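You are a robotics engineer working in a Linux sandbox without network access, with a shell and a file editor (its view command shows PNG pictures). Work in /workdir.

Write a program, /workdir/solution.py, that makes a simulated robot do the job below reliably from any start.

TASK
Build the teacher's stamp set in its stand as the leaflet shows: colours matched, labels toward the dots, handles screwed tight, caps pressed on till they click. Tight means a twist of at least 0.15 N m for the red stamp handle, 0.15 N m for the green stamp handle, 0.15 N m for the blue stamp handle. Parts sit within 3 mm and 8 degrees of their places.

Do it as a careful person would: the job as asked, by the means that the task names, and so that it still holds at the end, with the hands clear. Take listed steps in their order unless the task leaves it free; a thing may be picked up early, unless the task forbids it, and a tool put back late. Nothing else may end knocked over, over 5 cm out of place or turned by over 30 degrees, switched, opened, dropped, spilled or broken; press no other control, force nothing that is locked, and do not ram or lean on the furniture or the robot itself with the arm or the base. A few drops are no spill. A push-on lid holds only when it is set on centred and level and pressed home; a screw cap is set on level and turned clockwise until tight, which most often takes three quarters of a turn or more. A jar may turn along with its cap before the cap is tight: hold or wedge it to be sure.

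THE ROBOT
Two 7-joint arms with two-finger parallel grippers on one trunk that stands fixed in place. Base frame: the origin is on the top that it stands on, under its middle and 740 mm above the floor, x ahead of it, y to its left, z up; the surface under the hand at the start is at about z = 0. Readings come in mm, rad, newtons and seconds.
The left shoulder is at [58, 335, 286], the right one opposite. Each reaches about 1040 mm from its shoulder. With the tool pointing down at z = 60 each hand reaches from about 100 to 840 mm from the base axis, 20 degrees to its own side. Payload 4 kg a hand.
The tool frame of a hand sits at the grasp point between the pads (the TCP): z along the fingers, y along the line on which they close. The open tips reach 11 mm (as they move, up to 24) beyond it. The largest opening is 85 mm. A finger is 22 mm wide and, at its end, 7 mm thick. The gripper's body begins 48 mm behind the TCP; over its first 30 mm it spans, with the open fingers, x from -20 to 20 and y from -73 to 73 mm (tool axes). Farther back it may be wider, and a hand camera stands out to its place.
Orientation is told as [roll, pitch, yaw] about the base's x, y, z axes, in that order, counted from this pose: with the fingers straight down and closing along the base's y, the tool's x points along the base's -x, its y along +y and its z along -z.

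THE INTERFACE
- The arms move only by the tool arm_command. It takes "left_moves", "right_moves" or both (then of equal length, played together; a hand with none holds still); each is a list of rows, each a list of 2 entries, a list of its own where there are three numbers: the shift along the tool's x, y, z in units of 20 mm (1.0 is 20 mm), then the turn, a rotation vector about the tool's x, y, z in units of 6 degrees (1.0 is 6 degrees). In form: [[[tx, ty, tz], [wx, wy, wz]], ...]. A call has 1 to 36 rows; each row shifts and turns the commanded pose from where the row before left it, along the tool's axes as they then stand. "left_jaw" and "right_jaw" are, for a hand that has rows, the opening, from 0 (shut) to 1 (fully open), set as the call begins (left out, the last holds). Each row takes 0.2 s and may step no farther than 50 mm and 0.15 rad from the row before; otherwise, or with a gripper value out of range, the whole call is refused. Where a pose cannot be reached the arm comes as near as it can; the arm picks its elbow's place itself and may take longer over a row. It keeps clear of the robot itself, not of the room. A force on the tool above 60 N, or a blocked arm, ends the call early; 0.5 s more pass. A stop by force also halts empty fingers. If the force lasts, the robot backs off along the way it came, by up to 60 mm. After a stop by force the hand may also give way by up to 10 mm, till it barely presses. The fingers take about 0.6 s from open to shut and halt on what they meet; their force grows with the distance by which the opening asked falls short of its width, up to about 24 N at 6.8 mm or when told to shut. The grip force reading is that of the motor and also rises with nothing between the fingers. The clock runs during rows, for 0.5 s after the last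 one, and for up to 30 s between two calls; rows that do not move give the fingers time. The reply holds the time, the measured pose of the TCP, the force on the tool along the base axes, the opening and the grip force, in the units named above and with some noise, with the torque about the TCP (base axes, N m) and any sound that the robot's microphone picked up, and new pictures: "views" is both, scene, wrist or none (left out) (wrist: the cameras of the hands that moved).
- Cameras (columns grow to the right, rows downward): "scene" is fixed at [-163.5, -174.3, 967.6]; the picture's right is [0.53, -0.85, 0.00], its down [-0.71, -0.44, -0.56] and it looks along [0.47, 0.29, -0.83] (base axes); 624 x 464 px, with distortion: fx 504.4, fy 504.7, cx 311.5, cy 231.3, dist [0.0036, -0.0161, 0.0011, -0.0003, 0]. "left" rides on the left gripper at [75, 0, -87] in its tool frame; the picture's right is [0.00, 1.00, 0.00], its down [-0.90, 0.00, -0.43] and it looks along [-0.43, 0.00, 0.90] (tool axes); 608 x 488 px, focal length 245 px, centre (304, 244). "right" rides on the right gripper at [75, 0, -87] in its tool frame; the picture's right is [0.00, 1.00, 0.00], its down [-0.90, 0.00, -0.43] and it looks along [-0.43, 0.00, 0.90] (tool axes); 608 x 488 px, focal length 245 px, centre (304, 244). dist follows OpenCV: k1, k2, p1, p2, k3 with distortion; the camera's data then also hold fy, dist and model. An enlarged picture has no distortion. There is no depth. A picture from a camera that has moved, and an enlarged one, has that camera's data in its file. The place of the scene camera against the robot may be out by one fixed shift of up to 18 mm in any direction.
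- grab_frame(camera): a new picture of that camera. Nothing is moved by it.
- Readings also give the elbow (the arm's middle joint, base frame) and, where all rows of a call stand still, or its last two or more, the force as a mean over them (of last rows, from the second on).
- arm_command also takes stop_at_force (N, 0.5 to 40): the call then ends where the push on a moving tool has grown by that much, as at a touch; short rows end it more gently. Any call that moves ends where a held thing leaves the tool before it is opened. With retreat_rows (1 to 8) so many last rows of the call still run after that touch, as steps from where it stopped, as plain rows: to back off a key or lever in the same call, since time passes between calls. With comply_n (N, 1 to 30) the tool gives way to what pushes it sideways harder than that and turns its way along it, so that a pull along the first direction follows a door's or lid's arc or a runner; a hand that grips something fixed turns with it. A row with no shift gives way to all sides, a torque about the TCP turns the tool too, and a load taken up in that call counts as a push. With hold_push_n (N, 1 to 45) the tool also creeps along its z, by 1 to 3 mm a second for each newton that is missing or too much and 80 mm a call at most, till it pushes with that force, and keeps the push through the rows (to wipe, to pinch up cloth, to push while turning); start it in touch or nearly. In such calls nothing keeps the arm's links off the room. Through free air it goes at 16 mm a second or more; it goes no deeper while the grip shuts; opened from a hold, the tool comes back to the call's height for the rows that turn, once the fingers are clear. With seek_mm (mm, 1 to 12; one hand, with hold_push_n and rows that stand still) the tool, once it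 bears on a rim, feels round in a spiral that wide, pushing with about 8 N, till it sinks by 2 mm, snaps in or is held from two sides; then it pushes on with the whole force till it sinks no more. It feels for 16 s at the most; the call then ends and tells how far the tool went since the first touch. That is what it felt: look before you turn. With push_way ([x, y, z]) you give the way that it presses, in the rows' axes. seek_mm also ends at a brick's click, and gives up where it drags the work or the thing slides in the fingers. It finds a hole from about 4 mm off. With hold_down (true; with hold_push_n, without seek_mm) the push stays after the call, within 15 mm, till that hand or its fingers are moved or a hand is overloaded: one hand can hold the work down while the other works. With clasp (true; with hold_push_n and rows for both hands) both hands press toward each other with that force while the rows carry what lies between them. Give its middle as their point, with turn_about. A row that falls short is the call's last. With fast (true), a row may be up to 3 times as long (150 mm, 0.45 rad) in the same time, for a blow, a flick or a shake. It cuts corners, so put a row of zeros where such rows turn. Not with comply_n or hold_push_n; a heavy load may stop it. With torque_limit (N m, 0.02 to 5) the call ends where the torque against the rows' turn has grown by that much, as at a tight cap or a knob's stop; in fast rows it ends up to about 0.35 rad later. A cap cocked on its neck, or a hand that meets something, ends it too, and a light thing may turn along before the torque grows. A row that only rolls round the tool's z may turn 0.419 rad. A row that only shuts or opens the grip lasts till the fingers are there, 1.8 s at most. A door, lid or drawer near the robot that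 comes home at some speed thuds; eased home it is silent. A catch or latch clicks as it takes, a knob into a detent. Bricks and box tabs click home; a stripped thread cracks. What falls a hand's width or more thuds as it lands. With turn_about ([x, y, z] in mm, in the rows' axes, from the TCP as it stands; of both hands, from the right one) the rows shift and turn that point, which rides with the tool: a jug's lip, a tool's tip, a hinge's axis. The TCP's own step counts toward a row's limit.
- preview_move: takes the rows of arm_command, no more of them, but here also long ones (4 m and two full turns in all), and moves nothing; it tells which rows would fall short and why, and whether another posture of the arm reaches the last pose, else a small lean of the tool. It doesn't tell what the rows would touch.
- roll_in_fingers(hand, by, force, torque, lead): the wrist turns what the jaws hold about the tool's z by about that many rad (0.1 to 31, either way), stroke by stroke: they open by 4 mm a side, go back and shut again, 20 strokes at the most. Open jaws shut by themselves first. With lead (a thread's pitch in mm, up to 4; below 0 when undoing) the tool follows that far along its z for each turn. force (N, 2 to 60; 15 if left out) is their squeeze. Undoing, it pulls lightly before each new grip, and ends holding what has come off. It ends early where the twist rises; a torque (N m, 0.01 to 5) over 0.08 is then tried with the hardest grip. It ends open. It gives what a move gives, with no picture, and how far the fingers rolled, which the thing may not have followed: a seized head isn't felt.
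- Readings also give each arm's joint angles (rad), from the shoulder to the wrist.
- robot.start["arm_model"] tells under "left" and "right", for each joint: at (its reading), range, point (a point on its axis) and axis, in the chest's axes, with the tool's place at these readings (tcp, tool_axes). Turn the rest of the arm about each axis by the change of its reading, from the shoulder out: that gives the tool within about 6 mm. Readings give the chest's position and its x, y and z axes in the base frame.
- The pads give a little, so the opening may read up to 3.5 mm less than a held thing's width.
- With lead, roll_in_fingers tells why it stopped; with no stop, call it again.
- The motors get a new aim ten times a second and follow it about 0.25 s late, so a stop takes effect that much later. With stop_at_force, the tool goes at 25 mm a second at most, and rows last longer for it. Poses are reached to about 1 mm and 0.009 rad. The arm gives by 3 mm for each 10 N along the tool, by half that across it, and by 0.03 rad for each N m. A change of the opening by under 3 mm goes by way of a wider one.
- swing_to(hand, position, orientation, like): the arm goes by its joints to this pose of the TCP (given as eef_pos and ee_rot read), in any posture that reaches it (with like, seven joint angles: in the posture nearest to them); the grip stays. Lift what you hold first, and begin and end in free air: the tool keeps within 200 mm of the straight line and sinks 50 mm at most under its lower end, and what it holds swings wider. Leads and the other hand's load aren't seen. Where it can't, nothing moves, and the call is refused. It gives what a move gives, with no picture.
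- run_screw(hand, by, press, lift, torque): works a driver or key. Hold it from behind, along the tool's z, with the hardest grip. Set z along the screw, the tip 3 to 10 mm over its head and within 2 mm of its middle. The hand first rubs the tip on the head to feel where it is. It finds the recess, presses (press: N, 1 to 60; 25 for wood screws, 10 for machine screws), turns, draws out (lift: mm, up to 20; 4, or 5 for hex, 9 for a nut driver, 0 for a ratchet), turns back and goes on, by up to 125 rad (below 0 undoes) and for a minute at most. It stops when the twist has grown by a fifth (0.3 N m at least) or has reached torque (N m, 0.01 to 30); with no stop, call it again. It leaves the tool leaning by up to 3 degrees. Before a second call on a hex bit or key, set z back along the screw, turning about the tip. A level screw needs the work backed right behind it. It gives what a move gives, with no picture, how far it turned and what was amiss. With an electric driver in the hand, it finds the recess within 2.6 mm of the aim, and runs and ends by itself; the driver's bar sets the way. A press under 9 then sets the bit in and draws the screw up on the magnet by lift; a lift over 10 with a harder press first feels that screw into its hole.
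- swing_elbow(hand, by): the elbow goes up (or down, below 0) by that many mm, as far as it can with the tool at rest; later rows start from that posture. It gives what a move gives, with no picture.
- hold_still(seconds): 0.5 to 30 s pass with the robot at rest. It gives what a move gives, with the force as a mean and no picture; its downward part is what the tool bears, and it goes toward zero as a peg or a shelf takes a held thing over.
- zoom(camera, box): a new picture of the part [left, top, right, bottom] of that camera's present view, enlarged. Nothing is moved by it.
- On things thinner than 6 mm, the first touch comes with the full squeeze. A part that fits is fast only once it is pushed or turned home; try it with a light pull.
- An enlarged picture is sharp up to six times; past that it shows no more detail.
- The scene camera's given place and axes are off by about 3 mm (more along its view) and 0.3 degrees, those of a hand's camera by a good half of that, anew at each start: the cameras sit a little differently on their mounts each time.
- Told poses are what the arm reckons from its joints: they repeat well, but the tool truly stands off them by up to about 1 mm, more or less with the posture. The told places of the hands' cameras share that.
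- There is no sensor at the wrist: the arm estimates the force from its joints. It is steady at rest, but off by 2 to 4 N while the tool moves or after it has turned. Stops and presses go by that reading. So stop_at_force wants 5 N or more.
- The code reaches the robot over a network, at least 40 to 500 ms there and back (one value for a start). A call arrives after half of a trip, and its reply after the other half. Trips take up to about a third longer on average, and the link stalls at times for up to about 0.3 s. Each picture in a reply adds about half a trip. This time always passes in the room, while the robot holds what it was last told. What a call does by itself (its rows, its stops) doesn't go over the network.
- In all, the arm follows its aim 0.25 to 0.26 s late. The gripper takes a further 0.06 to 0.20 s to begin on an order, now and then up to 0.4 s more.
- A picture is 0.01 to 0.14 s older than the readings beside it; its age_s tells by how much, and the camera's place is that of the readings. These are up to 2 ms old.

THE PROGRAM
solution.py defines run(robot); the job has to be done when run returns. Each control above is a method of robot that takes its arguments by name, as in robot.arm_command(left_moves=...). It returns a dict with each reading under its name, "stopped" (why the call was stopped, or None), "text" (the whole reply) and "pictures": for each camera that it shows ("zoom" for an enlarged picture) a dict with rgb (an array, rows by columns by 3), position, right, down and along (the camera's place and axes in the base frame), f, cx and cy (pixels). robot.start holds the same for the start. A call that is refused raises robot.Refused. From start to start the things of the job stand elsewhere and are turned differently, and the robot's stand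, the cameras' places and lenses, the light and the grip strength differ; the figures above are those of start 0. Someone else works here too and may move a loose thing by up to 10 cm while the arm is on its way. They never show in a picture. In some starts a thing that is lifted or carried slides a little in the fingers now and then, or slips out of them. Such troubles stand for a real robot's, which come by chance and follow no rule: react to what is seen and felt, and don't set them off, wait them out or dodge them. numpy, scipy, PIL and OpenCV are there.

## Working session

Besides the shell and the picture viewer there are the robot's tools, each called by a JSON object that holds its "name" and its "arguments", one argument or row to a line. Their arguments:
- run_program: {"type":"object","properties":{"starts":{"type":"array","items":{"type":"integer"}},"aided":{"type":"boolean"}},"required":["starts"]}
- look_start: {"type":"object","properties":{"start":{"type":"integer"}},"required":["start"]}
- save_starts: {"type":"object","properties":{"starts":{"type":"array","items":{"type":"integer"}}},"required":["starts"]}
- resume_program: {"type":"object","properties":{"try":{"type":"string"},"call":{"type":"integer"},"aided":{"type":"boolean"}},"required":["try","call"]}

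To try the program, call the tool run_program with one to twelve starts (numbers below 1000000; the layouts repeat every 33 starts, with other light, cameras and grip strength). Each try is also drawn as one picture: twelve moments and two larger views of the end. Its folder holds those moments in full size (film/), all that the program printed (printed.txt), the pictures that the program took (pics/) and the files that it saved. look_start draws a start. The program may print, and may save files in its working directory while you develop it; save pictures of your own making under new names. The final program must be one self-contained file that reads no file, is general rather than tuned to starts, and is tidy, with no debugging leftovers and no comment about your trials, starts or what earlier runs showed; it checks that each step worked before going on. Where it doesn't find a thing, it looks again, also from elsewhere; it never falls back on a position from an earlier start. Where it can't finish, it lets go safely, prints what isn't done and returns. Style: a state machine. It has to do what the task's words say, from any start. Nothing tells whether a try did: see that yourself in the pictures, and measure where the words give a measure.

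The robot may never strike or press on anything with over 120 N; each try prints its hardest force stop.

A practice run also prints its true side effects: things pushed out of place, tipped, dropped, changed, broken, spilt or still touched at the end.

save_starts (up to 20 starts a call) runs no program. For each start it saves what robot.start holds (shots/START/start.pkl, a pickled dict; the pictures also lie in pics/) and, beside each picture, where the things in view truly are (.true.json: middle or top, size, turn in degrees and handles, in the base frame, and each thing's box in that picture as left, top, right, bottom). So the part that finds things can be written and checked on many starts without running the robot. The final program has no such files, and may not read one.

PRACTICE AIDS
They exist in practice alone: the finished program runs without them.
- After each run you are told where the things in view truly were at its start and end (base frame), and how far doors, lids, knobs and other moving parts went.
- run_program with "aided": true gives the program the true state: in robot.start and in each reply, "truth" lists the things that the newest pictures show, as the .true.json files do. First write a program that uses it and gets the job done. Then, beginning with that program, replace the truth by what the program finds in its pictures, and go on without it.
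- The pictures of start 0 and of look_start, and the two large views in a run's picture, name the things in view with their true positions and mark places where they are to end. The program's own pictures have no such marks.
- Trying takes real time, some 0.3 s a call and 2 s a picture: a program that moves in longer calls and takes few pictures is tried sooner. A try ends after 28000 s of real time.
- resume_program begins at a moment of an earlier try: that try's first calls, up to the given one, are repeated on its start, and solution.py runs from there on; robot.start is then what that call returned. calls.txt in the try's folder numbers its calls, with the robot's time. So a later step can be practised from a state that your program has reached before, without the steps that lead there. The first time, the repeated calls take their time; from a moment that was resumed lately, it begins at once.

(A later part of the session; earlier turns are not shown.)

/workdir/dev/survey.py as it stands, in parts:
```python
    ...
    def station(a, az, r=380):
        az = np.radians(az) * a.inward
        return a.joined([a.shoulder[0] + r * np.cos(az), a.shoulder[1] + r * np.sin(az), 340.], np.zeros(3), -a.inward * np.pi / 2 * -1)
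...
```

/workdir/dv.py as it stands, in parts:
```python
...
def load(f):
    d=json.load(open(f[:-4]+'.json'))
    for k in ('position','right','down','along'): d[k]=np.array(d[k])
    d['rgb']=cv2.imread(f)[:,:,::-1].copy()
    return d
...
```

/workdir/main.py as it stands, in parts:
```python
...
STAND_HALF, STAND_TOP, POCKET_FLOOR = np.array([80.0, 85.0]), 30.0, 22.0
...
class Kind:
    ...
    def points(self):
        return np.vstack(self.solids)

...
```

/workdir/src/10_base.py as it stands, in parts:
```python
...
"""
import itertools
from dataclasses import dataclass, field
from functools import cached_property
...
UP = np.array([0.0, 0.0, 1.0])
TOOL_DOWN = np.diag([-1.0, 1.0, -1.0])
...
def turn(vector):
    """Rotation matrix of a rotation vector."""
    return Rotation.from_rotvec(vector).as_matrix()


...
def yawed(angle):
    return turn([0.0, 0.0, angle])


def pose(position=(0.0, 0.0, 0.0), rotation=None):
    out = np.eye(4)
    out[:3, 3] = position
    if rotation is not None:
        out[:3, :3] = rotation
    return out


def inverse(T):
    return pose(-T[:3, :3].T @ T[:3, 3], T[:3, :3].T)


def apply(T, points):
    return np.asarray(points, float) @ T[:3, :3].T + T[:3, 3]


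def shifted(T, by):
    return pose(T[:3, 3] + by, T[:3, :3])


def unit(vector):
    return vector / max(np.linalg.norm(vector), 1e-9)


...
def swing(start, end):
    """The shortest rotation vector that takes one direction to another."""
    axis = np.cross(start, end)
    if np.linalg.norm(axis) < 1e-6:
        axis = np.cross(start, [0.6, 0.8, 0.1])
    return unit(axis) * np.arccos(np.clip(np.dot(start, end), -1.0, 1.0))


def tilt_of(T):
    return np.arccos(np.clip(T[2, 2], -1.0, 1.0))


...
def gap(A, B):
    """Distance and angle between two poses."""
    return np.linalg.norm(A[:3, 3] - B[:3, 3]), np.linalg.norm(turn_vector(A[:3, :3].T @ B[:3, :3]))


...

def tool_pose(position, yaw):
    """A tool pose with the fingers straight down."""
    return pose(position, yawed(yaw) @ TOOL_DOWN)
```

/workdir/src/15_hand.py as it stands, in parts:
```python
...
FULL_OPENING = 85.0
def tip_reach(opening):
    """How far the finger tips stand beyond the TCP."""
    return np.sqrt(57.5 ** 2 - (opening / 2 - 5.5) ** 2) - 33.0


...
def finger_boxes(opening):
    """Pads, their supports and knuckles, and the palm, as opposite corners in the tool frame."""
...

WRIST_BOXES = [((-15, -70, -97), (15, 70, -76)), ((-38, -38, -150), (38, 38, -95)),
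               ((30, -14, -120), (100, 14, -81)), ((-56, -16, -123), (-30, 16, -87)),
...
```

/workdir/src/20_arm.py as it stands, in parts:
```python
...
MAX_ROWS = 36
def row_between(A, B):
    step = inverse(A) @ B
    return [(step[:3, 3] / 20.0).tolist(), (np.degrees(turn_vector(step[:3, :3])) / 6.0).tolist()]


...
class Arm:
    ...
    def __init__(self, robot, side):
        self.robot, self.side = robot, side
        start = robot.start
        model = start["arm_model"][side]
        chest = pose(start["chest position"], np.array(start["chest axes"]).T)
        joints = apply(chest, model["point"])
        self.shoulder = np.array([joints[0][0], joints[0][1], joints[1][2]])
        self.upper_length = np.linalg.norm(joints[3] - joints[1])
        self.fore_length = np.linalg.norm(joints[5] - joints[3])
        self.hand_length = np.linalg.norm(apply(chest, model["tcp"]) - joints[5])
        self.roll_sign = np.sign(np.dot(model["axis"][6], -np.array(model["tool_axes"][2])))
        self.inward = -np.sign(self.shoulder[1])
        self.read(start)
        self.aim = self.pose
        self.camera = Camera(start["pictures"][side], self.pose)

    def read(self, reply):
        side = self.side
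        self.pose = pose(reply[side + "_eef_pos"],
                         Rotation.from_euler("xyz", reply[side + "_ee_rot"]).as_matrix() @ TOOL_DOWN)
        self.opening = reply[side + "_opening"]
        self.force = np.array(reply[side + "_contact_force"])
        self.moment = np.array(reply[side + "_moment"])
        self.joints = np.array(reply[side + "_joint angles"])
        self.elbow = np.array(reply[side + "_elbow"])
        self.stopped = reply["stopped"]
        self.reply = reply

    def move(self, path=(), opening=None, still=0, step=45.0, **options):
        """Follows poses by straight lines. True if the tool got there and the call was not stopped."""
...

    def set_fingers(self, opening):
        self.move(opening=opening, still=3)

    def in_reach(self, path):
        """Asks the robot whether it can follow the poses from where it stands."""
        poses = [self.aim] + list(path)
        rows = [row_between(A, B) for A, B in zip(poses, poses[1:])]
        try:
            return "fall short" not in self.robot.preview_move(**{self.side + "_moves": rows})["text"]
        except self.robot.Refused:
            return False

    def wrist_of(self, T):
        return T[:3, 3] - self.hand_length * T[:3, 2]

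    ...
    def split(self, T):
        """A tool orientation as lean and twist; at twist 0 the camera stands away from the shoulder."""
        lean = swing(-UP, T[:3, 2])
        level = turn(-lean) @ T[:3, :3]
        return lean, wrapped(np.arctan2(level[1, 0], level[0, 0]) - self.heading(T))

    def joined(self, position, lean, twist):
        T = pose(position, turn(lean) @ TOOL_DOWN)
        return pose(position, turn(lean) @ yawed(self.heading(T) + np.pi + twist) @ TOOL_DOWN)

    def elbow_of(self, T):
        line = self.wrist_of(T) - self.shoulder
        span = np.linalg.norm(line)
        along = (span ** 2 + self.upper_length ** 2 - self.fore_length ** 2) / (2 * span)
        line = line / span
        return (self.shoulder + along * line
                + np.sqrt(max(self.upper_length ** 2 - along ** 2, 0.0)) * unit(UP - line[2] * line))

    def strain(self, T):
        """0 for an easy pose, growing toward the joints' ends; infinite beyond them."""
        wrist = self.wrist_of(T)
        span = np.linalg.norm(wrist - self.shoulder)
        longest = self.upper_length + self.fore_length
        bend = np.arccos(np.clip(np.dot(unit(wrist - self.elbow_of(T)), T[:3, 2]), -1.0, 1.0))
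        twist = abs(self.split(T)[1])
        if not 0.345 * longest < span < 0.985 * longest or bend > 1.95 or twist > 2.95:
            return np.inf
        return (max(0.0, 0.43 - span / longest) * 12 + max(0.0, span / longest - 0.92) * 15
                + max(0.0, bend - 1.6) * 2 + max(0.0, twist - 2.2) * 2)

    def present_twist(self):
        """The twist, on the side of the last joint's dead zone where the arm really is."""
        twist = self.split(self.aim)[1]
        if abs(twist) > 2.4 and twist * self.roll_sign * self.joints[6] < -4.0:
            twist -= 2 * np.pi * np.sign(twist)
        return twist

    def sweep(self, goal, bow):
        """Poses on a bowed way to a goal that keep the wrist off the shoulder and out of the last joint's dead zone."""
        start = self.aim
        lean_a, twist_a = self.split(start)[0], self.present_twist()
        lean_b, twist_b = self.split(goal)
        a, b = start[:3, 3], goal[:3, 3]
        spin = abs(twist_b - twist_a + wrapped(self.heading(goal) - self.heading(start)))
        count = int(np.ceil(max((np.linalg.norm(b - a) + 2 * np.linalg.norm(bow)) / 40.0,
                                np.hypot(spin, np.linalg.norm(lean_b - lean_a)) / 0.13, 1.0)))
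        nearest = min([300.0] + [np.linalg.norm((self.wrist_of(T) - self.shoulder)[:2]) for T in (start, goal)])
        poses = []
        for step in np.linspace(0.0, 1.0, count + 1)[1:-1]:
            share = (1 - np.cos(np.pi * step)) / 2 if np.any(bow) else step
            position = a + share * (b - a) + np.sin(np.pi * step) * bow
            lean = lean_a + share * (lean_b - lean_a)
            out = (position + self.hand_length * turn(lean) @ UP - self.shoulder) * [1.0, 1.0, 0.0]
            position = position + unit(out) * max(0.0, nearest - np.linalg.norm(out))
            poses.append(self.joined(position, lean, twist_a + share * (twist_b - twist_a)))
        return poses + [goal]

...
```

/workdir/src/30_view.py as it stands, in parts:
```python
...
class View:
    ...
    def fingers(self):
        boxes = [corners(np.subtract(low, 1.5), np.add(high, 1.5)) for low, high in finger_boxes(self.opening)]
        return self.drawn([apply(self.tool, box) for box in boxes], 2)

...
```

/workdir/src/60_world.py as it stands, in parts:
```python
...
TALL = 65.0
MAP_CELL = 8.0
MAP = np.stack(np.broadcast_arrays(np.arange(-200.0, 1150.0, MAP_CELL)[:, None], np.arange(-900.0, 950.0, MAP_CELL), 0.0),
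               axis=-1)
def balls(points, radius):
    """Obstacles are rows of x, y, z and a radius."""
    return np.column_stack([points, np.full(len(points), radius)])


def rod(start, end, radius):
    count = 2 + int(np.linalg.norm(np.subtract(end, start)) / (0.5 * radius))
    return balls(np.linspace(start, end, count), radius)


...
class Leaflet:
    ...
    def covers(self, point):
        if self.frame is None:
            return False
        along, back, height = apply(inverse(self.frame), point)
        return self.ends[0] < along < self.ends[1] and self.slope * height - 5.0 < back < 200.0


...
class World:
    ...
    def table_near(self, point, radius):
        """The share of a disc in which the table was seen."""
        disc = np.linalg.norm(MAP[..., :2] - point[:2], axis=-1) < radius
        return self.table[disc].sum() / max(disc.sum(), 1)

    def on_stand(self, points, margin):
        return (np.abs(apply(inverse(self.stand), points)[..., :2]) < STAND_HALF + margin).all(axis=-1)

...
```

```bash
cd /workdir && python3 - <<'EOF'
s=open('/workdir/src/60_world.py').read()
s=s.replace("self.slope * height - 5.0 < back < 200.0","(self.slope - 0.25) * height - 4.0 < back < 200.0")
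open('/workdir/src/60_world.py','w').write(s)
s=open('/workdir/src/15_hand.py').read()
a=s.index('WRIST_BOXES')
s=s[:a]+'''BODY_BOXES = [((-15, -70, -97), (15, 70, -76)), ((-36, -36, -150), (36, 36, -95)), ((30, -14, -120), (100, 14, -81)),
              ((-56, -16, -123), (-30, 16, -87)), ((30, -48, -172), (73, 48, -133))]
LINK_RADIUS = 47.0
'''
open('/workdir/src/15_hand.py','w').write(s)
s=open('/workdir/src/20_arm.py').read()
s=s.replace('''        self.stopped = reply["stopped"]
        self.reply = reply
''','''        self.stopped = reply["stopped"]
        self.heard += [line for line in reply["text"].splitlines() if line.startswith("heard")]
''').replace('''        self.read(start)
''','''        self.heard = []
        self.read(start)
''').replace('''        self.force = np.array(reply[side + "_contact_force"])
        self.moment = np.array(reply[side + "_moment"])
''','').replace('''        self.elbow = np.array(reply[side + "_elbow"])
''','')
s=s.replace('''    def set_fingers(self, opening):
        self.move(opening=opening, still=3)
''','''    def set_fingers(self, opening):
        self.move(opening=opening, still=4)

    def roll(self, by, **options):
        """Turns what the fingers hold, stroke by stroke. Gives the angle that they rolled."""
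        reply = self.robot.roll_in_fingers(hand=self.side, by=by, **options)
        self.read(reply)
        self.aim = self.pose
        return reply["fingers rolled"]
''')
s=s.replace('''        poses = [self.aim] + list(path)
        rows = [row_between(A, B) for A, B in zip(poses, poses[1:])]
''','''        poses = [self.aim] + path[::-1][::1 + len(path) // MAX_ROWS][::-1]
        rows = [row_between(A, B) for A, B in zip(poses, poses[1:])]
''')
s=s.replace('''bend > 1.95 or twist > 2.95:''','''bend > 1.95 or twist > 2.65:''').replace("max(0.0, twist - 2.2) * 2)","max(0.0, twist - 1.8))")
s=s.replace('''    def sweep(self, goal, bow):
        """Poses on a bowed way to a goal that keep the wrist off the shoulder and out of the last joint's dead zone."""
        start = self.aim
''','''    def sweep(self, start, goal, bow):
        """Poses on a bowed way to a goal that keep the wrist off the shoulder and out of the last joint's dead zone."""
''')
s=s.replace('''    def present_twist(self):''','''    def station(self, bearing, radius, height, twist):
        """A pose with the fingers down, at a bearing from the shoulder that counts from ahead toward the other arm."""
        way = np.array([np.cos(bearing), self.inward * np.sin(bearing)])
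        return self.joined([*(self.shoulder[:2] + radius * way), height], np.zeros(3), self.inward * twist)

    def present_twist(self):''')
open('/workdir/src/20_arm.py','w').write(s)
s=open('/workdir/src/10_base.py').read()
s=s.replace("import itertools\n","import heapq\nimport itertools\n")
s=s[:s.index('def tool_pose')].rstrip()+'\n'
open('/workdir/src/10_base.py','w').write(s)
EOF
cat > src/70_plan.py <<'EOF'


# ---------------------------------------------------------------------------------------------------- planning

CRUISE = 72.0
BACK_OFF = 45.0
MOST_LEAN = np.radians(56.0)
BOWS = [(0, 0, 0), (0, 0, 70), (0, 0, 150), (-110, 0, 0), (0, 110, 0), (0, -110, 0), (110, 0, 0), (0, 0, 250),
        (-110, 0, 150), (0, 110, 150), (0, -110, 150), (110, 0, 150), (0, -200, 80), (0, 200, 80), (0, 0, 330)]


def cheapest(options, extra_cost):
    """Yields options, given with their costs, from the cheapest on; the extra cost is worked out only where needed."""
    heap = [(cost, n, False, option) for n, (cost, option) in enumerate(options)]
    heapq.heapify(heap)
    while heap:
        cost, n, complete, option = heapq.heappop(heap)
        if complete:
            yield option
        elif np.isfinite(more := extra_cost(option)):
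            heapq.heappush(heap, (cost + more, n, True, option))


def hand_boxes(opening, load=None, slack=0.0, backward=0.0):
    """The room that a hand needs, also while it opens by some slack and backs off; load is points in the tool frame."""
    boxes = np.array(finger_boxes(opening + slack) + BODY_BOXES, float)
    boxes[:, 1, 2] += np.where(boxes[:, 1, 2] > -30.0, tip_reach(opening) - tip_reach(opening + slack), 0.0)
    boxes[boxes[:, 1, 2] < 0.0] += [[-4.0], [4.0]]
    boxes[:, 0, 2] -= backward
    return boxes if load is None else np.vstack([boxes, [[load.min(axis=0), load.max(axis=0)]]])


def lowest(T, boxes):
    return T[2, 3] + np.minimum(boxes[:, 0] * T[2, :3], boxes[:, 1] * T[2, :3]).sum(axis=1).min()


def gap_to_line(obstacles, start, end):
    offsets, line = obstacles[:, :3] - start, end - start
    share = np.clip(offsets @ line / (line @ line), 0.0, 1.0)
    return (np.linalg.norm(offsets - share[:, None] * line, axis=1) - obstacles[:, 3]).min()


def room(arm, T, boxes, obstacles):
    """The least gap between obstacles and a hand with its wrist and forearm."""
    local = apply(inverse(T), obstacles[:, :3])
    reach = obstacles[:, 3:] + 30.0
    near = ((local > boxes[:, 0].min(axis=0) - reach) & (local < boxes[:, 1].max(axis=0) + reach)).all(axis=1)
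    out = np.maximum(boxes[:, 0] - local[near, None], local[near, None] - boxes[:, 1])
    gaps = np.linalg.norm(np.maximum(out, 0.0), axis=2) + np.minimum(out.max(axis=2), 0.0) - obstacles[near, 3:]
    wrist, high = arm.wrist_of(T), obstacles[obstacles[:, 2] > 50.0]
    links = min(gap_to_line(high, T[:3, 3] - 170.0 * T[:3, 2], wrist), gap_to_line(high, wrist, arm.elbow_of(T)))
    return min(gaps.min(initial=30.0), links - LINK_RADIUS - 4.0)


def crowding(free, least, ample):
    """The cost of a gap."""
    return np.inf if free < least else 1.5 * max(0.0, ample - free) / ample


def backed(T, by):
    return T @ pose([0.0, 0.0, -by])


@dataclass(eq=False)
class Grasp:
    arm: Arm
    frame: np.ndarray  # the tool's pose in the part's frame
    width: float
    slack: float
    pitch: float


class Planner:
    """Chooses ways, viewpoints, grasps and places that the arms reach and that keep clear of everything."""

    def __init__(self, world, arms):
        self.world, self.arms = world, arms
        self.rests = {}
        self.chance = np.random.default_rng(1)

    def other(self, arm):
        return self.arms[1 - self.arms.index(arm)]

    def surroundings(self, arm, as_it_stands=False):
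        """The obstacles for an arm, with the other arm at rest or as it stands."""
        other = self.other(arm)
        T = other.pose if as_it_stands else self.rests[other]
        wrist, elbow = other.wrist_of(T), other.elbow_of(T)
        limbs = [rod(other.shoulder, elbow, 60.0), rod(elbow, wrist, 60.0), rod(wrist, T[:3, 3], 60.0),
                 balls(apply(T, [(75, 0, -110), (0, 45, -50), (0, -45, -50)]), 50.0)]
        columns = [rod(each.shoulder * [1, 1, 0], each.shoulder + 10.0 * UP, LINK_RADIUS) for each in self.arms]
        return np.vstack([self.world.obstacles()] + limbs + columns)

    def over_table(self, arm, T):
        """Whether the table goes on beyond a station, so that no wall is near."""
        outward = np.array([0.0, -130.0 * arm.inward, 0.0])
        return self.world.table_near(T[:3, 3] + outward, 110.0) > 0.15

    def choose_rests(self):
        for arm in self.arms:
            stations = [arm.station(np.radians(bearing), 340.0, 400.0, -np.pi / 2) for bearing in (-45, -25, -5, 10)]
            self.rests[arm] = next((T for T in stations if self.over_table(arm, T)), stations[-1])

    def lifted(self, T, boxes):
        """A pose raised above all loose things, and near the stand above the parts in it."""
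        world, floor = self.world, CRUISE
        if world.placed and world.on_stand(T[:3, 3], 130.0):
            floor = max(part.kind.seat + part.kind.points[:, 2].max() for part in world.placed) + 12.0
        return shifted(T, UP * max(0.0, max(floor, CRUISE) - lowest(T, boxes)))

    def route(self, arm, goal, load=None, onward=()):
        """A clear way to a goal from which the arm can go on through some poses, or None."""
        boxes, obstacles = hand_boxes(arm.opening, load), self.surroundings(arm, as_it_stands=True)
        start = self.lifted(arm.aim, boxes)
        least = min([14.0] + [room(arm, T, boxes, obstacles) - 3.0 for T in (start, goal)])
        previews = 0
        for bow in BOWS:
            path = [start] + [self.lifted(T, boxes) for T in arm.sweep(start, goal, np.array(bow, float))[:-1]] + [goal]
            if all(room(arm, T, boxes, obstacles) >= least for T in path):
                if arm.in_reach(path + list(onward)):
                    return path
                previews += 1
                if previews == 3:
                    break
        return None

    def viewpoints(self, point, arms, slant, whim, wish=lambda arm, T: 0.0):
        """Arms and poses that show a point, at a slant (a tangent) from the tool's axis toward the fingers."""
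        boxes, obstacles = hand_boxes(FULL_OPENING), {arm: self.surroundings(arm) for arm in arms}
        leans = [np.zeros(3)] + [size * np.array([np.cos(a), np.sin(a), 0.0])
                                 for size in (0.3, 0.6, 0.85) for a in np.arange(8) * np.pi / 4]
        options = []
        for arm, distance, lean, twist in itertools.product(arms, (230.0, 310.0, 410.0), leans, np.linspace(-2.1, 2.1, 9)):
            cost = distance / 130.0 + 2.5 * np.linalg.norm(lean) + 0.1 * abs(twist) + self.chance.uniform(0.0, whim)
            options.append((cost + 0.15 * abs(twist - arm.present_twist()), (arm, distance, lean, twist)))

        def placed(arm, distance, lean, twist):
            T = arm.joined(point + (distance - 87.0) * turn(lean) @ UP, lean, twist)
            offset = arm.camera.mount[:3, 3] + distance * np.array([-slant, 0.0, 1.0])
            return pose(point - T[:3, :3] @ offset, T[:3, :3])

        def extra_cost(option):
            arm, T = option[0], placed(*option)
            cost = wish(arm, T) + sum(arm.strain(corner) for corner in triangle(T)) / 3
            if not np.isfinite(cost) or self.lifted(T, boxes)[2, 3] > T[2, 3]:
                return np.inf
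            eye = apply(T, arm.camera.mount[:3, 3])
            sight = gap_to_line(obstacles[arm], eye, point + 70.0 * unit(eye - point))
            free = min(room(arm, corner, boxes, obstacles[arm]) for corner in triangle(T))
            return cost + crowding(free, 10.0, 25.0) + crowding(sight, 15.0, 45.0)

        return ((option[0], placed(*option)) for option in cheapest(options, extra_cost))

    def fitting(self, arm, part, frame, width, obstacles):
        """The cost and the pose in which an arm best sets a part into its place; frame is the tool in the part."""
        kind, results = part.kind, []
        boxes = hand_boxes(width, slack=8.0)
        for k in range(kind.turns):
            goal = part.place(self.world.stand) @ pose(rotation=yawed(2 * np.pi * k / kind.turns))
            T = goal @ frame
            cost = arm.strain(T) + arm.strain(shifted(T, 100.0 * UP)) + 0.1 * abs(arm.split(T)[1])
            results.append((cost, (cost, goal)))

        def extra_cost(option):
            return crowding(room(arm, option[1] @ frame, boxes, obstacles), 0.0, 8.0)

        for cost, goal in cheapest([result for result in results if np.isfinite(result[0])], extra_cost):
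            return cost + extra_cost((cost, goal)), goal
        return np.inf, None

    def fitting_obstacles(self, arm):
        """Those that matter when setting a part in: the stand's top is cleared by the depth of the grip."""
        obstacles = self.surroundings(arm)
        return obstacles[obstacles[:, 2] > STAND_TOP + 10.0]

    def grasps(self, part, P, clutter, active, least, whim):
        """Grasps of a part at a pose, the best first: those that set it in at once come before the others."""
        kind = part.kind
        obstacles = {arm: np.vstack([self.surroundings(arm), balls(clutter, 0.0)]) for arm in self.arms}
        at_stand = {arm: self.fitting_obstacles(arm) for arm in self.arms}
        ground = max(0.0, apply(P, kind.points)[:, 2].min()) if tilt_of(P) < 0.1 else 0.0
        level = np.arctan2(P[2, 1], P[2, 0])
        azimuths = level + np.arange(24) * np.pi / 12 if kind.round else np.arange(4) * np.pi / 2
        options, fittings = [], {}
        for azimuth, pitch in itertools.product(azimuths, np.radians(np.arange(-135, 136, 15))):
            frame = pose(kind.waist * UP, yawed(azimuth) @ turn([0.0, pitch, 0.0]) @ TOOL_DOWN)
            rotation = (P @ frame)[:3, :3]
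            lean = np.arccos(np.clip(-rotation[2, 2], -1.0, 1.0))
            if lean < MOST_LEAN and abs(rotation[2, 1]) < 0.6:
                width = np.ptp(kind.points @ frame[:3, 1])
                cost = 1.5 * lean + 2.0 * abs(rotation[2, 1]) + 3.0 * (abs(pitch) > 0.01) + 4.0 * (abs(pitch) > MOST_LEAN)
                for arm, shy, slack in itertools.product(self.arms, (0.0, 2.0, 4.0), (14.0, 7.0)):
                    grasp = Grasp(arm, backed(frame, tip_reach(width) - kind.bite + shy), width, slack, pitch)
                    extra = 0.25 * shy + 0.4 * (slack < 10.0) + 0.3 * (arm is not active) + self.chance.uniform(0.0, whim)
                    options.append((cost + extra, (grasp, azimuth)))

        def extra_cost(option):
            grasp, azimuth = option
            arm, T = grasp.arm, P @ grasp.frame
            boxes = hand_boxes(grasp.width, slack=grasp.slack)
            low = backed(T, BACK_OFF)
            high = self.lifted(low, boxes)
            cost = arm.strain(T) + arm.strain(high)
            if not np.isfinite(cost) or lowest(T, boxes) < ground + 1.5:
                return np.inf
            free = min(room(arm, T, hand_boxes(grasp.width, slack=grasp.slack, backward=BACK_OFF), obstacles[arm]),
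                       room(arm, high, boxes, obstacles[arm]))
            cost += crowding(free, least, 7.0)
            if np.isfinite(cost) and abs(grasp.pitch) < 0.01:
                if (arm, azimuth) not in fittings:
                    fittings[arm, azimuth] = self.fitting(arm, part, grasp.frame, grasp.width, at_stand[arm])[0]
                cost += min(fittings[arm, azimuth], 4.0)
            return cost

        return (grasp for grasp, _ in cheapest(options, extra_cost))

    def spots(self, arm, part, grip):
        """Poses on the bare table for a held part, upright if that can be done, from which it can go to its place."""
        world, kind = self.world, part.kind
        free = world.table & ~world.on_stand(MAP, 10.0)
        for hint in world.hints:
            free &= np.linalg.norm(MAP[..., :2] - hint.point[:2], axis=-1) > 30.0
        radii = ndimage.distance_transform_edt(ndimage.binary_closing(free))[::3, ::3] * MAP_CELL
        place = part.place(world.stand)[:3, 3]
        takers = [each for each in self.arms if np.isfinite(each.strain(each.joined(place + 40.0 * UP, np.zeros(3), 0.0)))]
        tool_up = -grip[2, :3]
        ups = [(0.0, UP)] + ([(4.0, unit(tool_up * [1, 1, 0]))] if tool_up[2] < 0.6 else [])
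        options = []
        for spot, radius in zip(MAP[::3, ::3][radii > 35.0], radii[radii > 35.0]):
            cost = (max(0.0, 85.0 - radius) / 25.0 + np.linalg.norm(spot - place) / 300.0
                    + np.linalg.norm(spot - arm.pose[:3, 3]) / 500.0)
            options += [(cost + extra, (spot, up, yaw)) for extra, up in ups if up @ tool_up > np.cos(MOST_LEAN + 0.1)
                        for yaw in np.arange(12) * np.pi / 6]
        boxes, obstacles = hand_boxes(arm.opening, slack=12.0, backward=BACK_OFF), self.surroundings(arm)
        obstacles = np.vstack([obstacles, balls(world.edges[world.edges[:, 2] > 10.0], 2.0)])
        next_costs = {}

        def placed(spot, up, yaw):
            rotation = yawed(yaw) @ turn(swing(up, UP))
            return pose(spot - (rotation @ kind.middle) * [1, 1, 0] - UP * (kind.points @ rotation[2]).min(), rotation)

        def next_cost(spot):
            costs = [np.inf]
            for taker in takers:
                T = taker.joined(spot + 30.0 * UP, np.zeros(3), 0.0)
                costs.append(2.0 * taker.strain(T))
            return min(costs) + crowding(gap_to_line(obstacles[obstacles[:, 2] > TALL], spot, spot + 300.0 * UP), 60.0, 110.0)

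        def extra_cost(option):
            key = tuple(option[0])
            if key not in next_costs:
                next_costs[key] = next_cost(option[0])
            if not np.isfinite(next_costs[key]):
                return np.inf
            T = placed(*option) @ inverse(grip)
            cost = next_costs[key] + arm.strain(T) + arm.strain(shifted(T, 90.0 * UP)) + 0.2 * gap(T, arm.pose)[1]
            if not np.isfinite(cost) or lowest(T, boxes[6:]) < 8.0:
                return np.inf
            return cost + crowding(room(arm, T, boxes, obstacles), 4.0, 15.0)

        return (placed(*option) for option in cheapest(options, extra_cost))


def triangle(T):
    """Three poses around one, for stereo."""
    return [T @ pose(offset) for offset in ((-36.0, 0.0, 0.0), (22.0, -34.0, 0.0), (22.0, 34.0, 0.0))]
EOF
```

```text
(no output)
```

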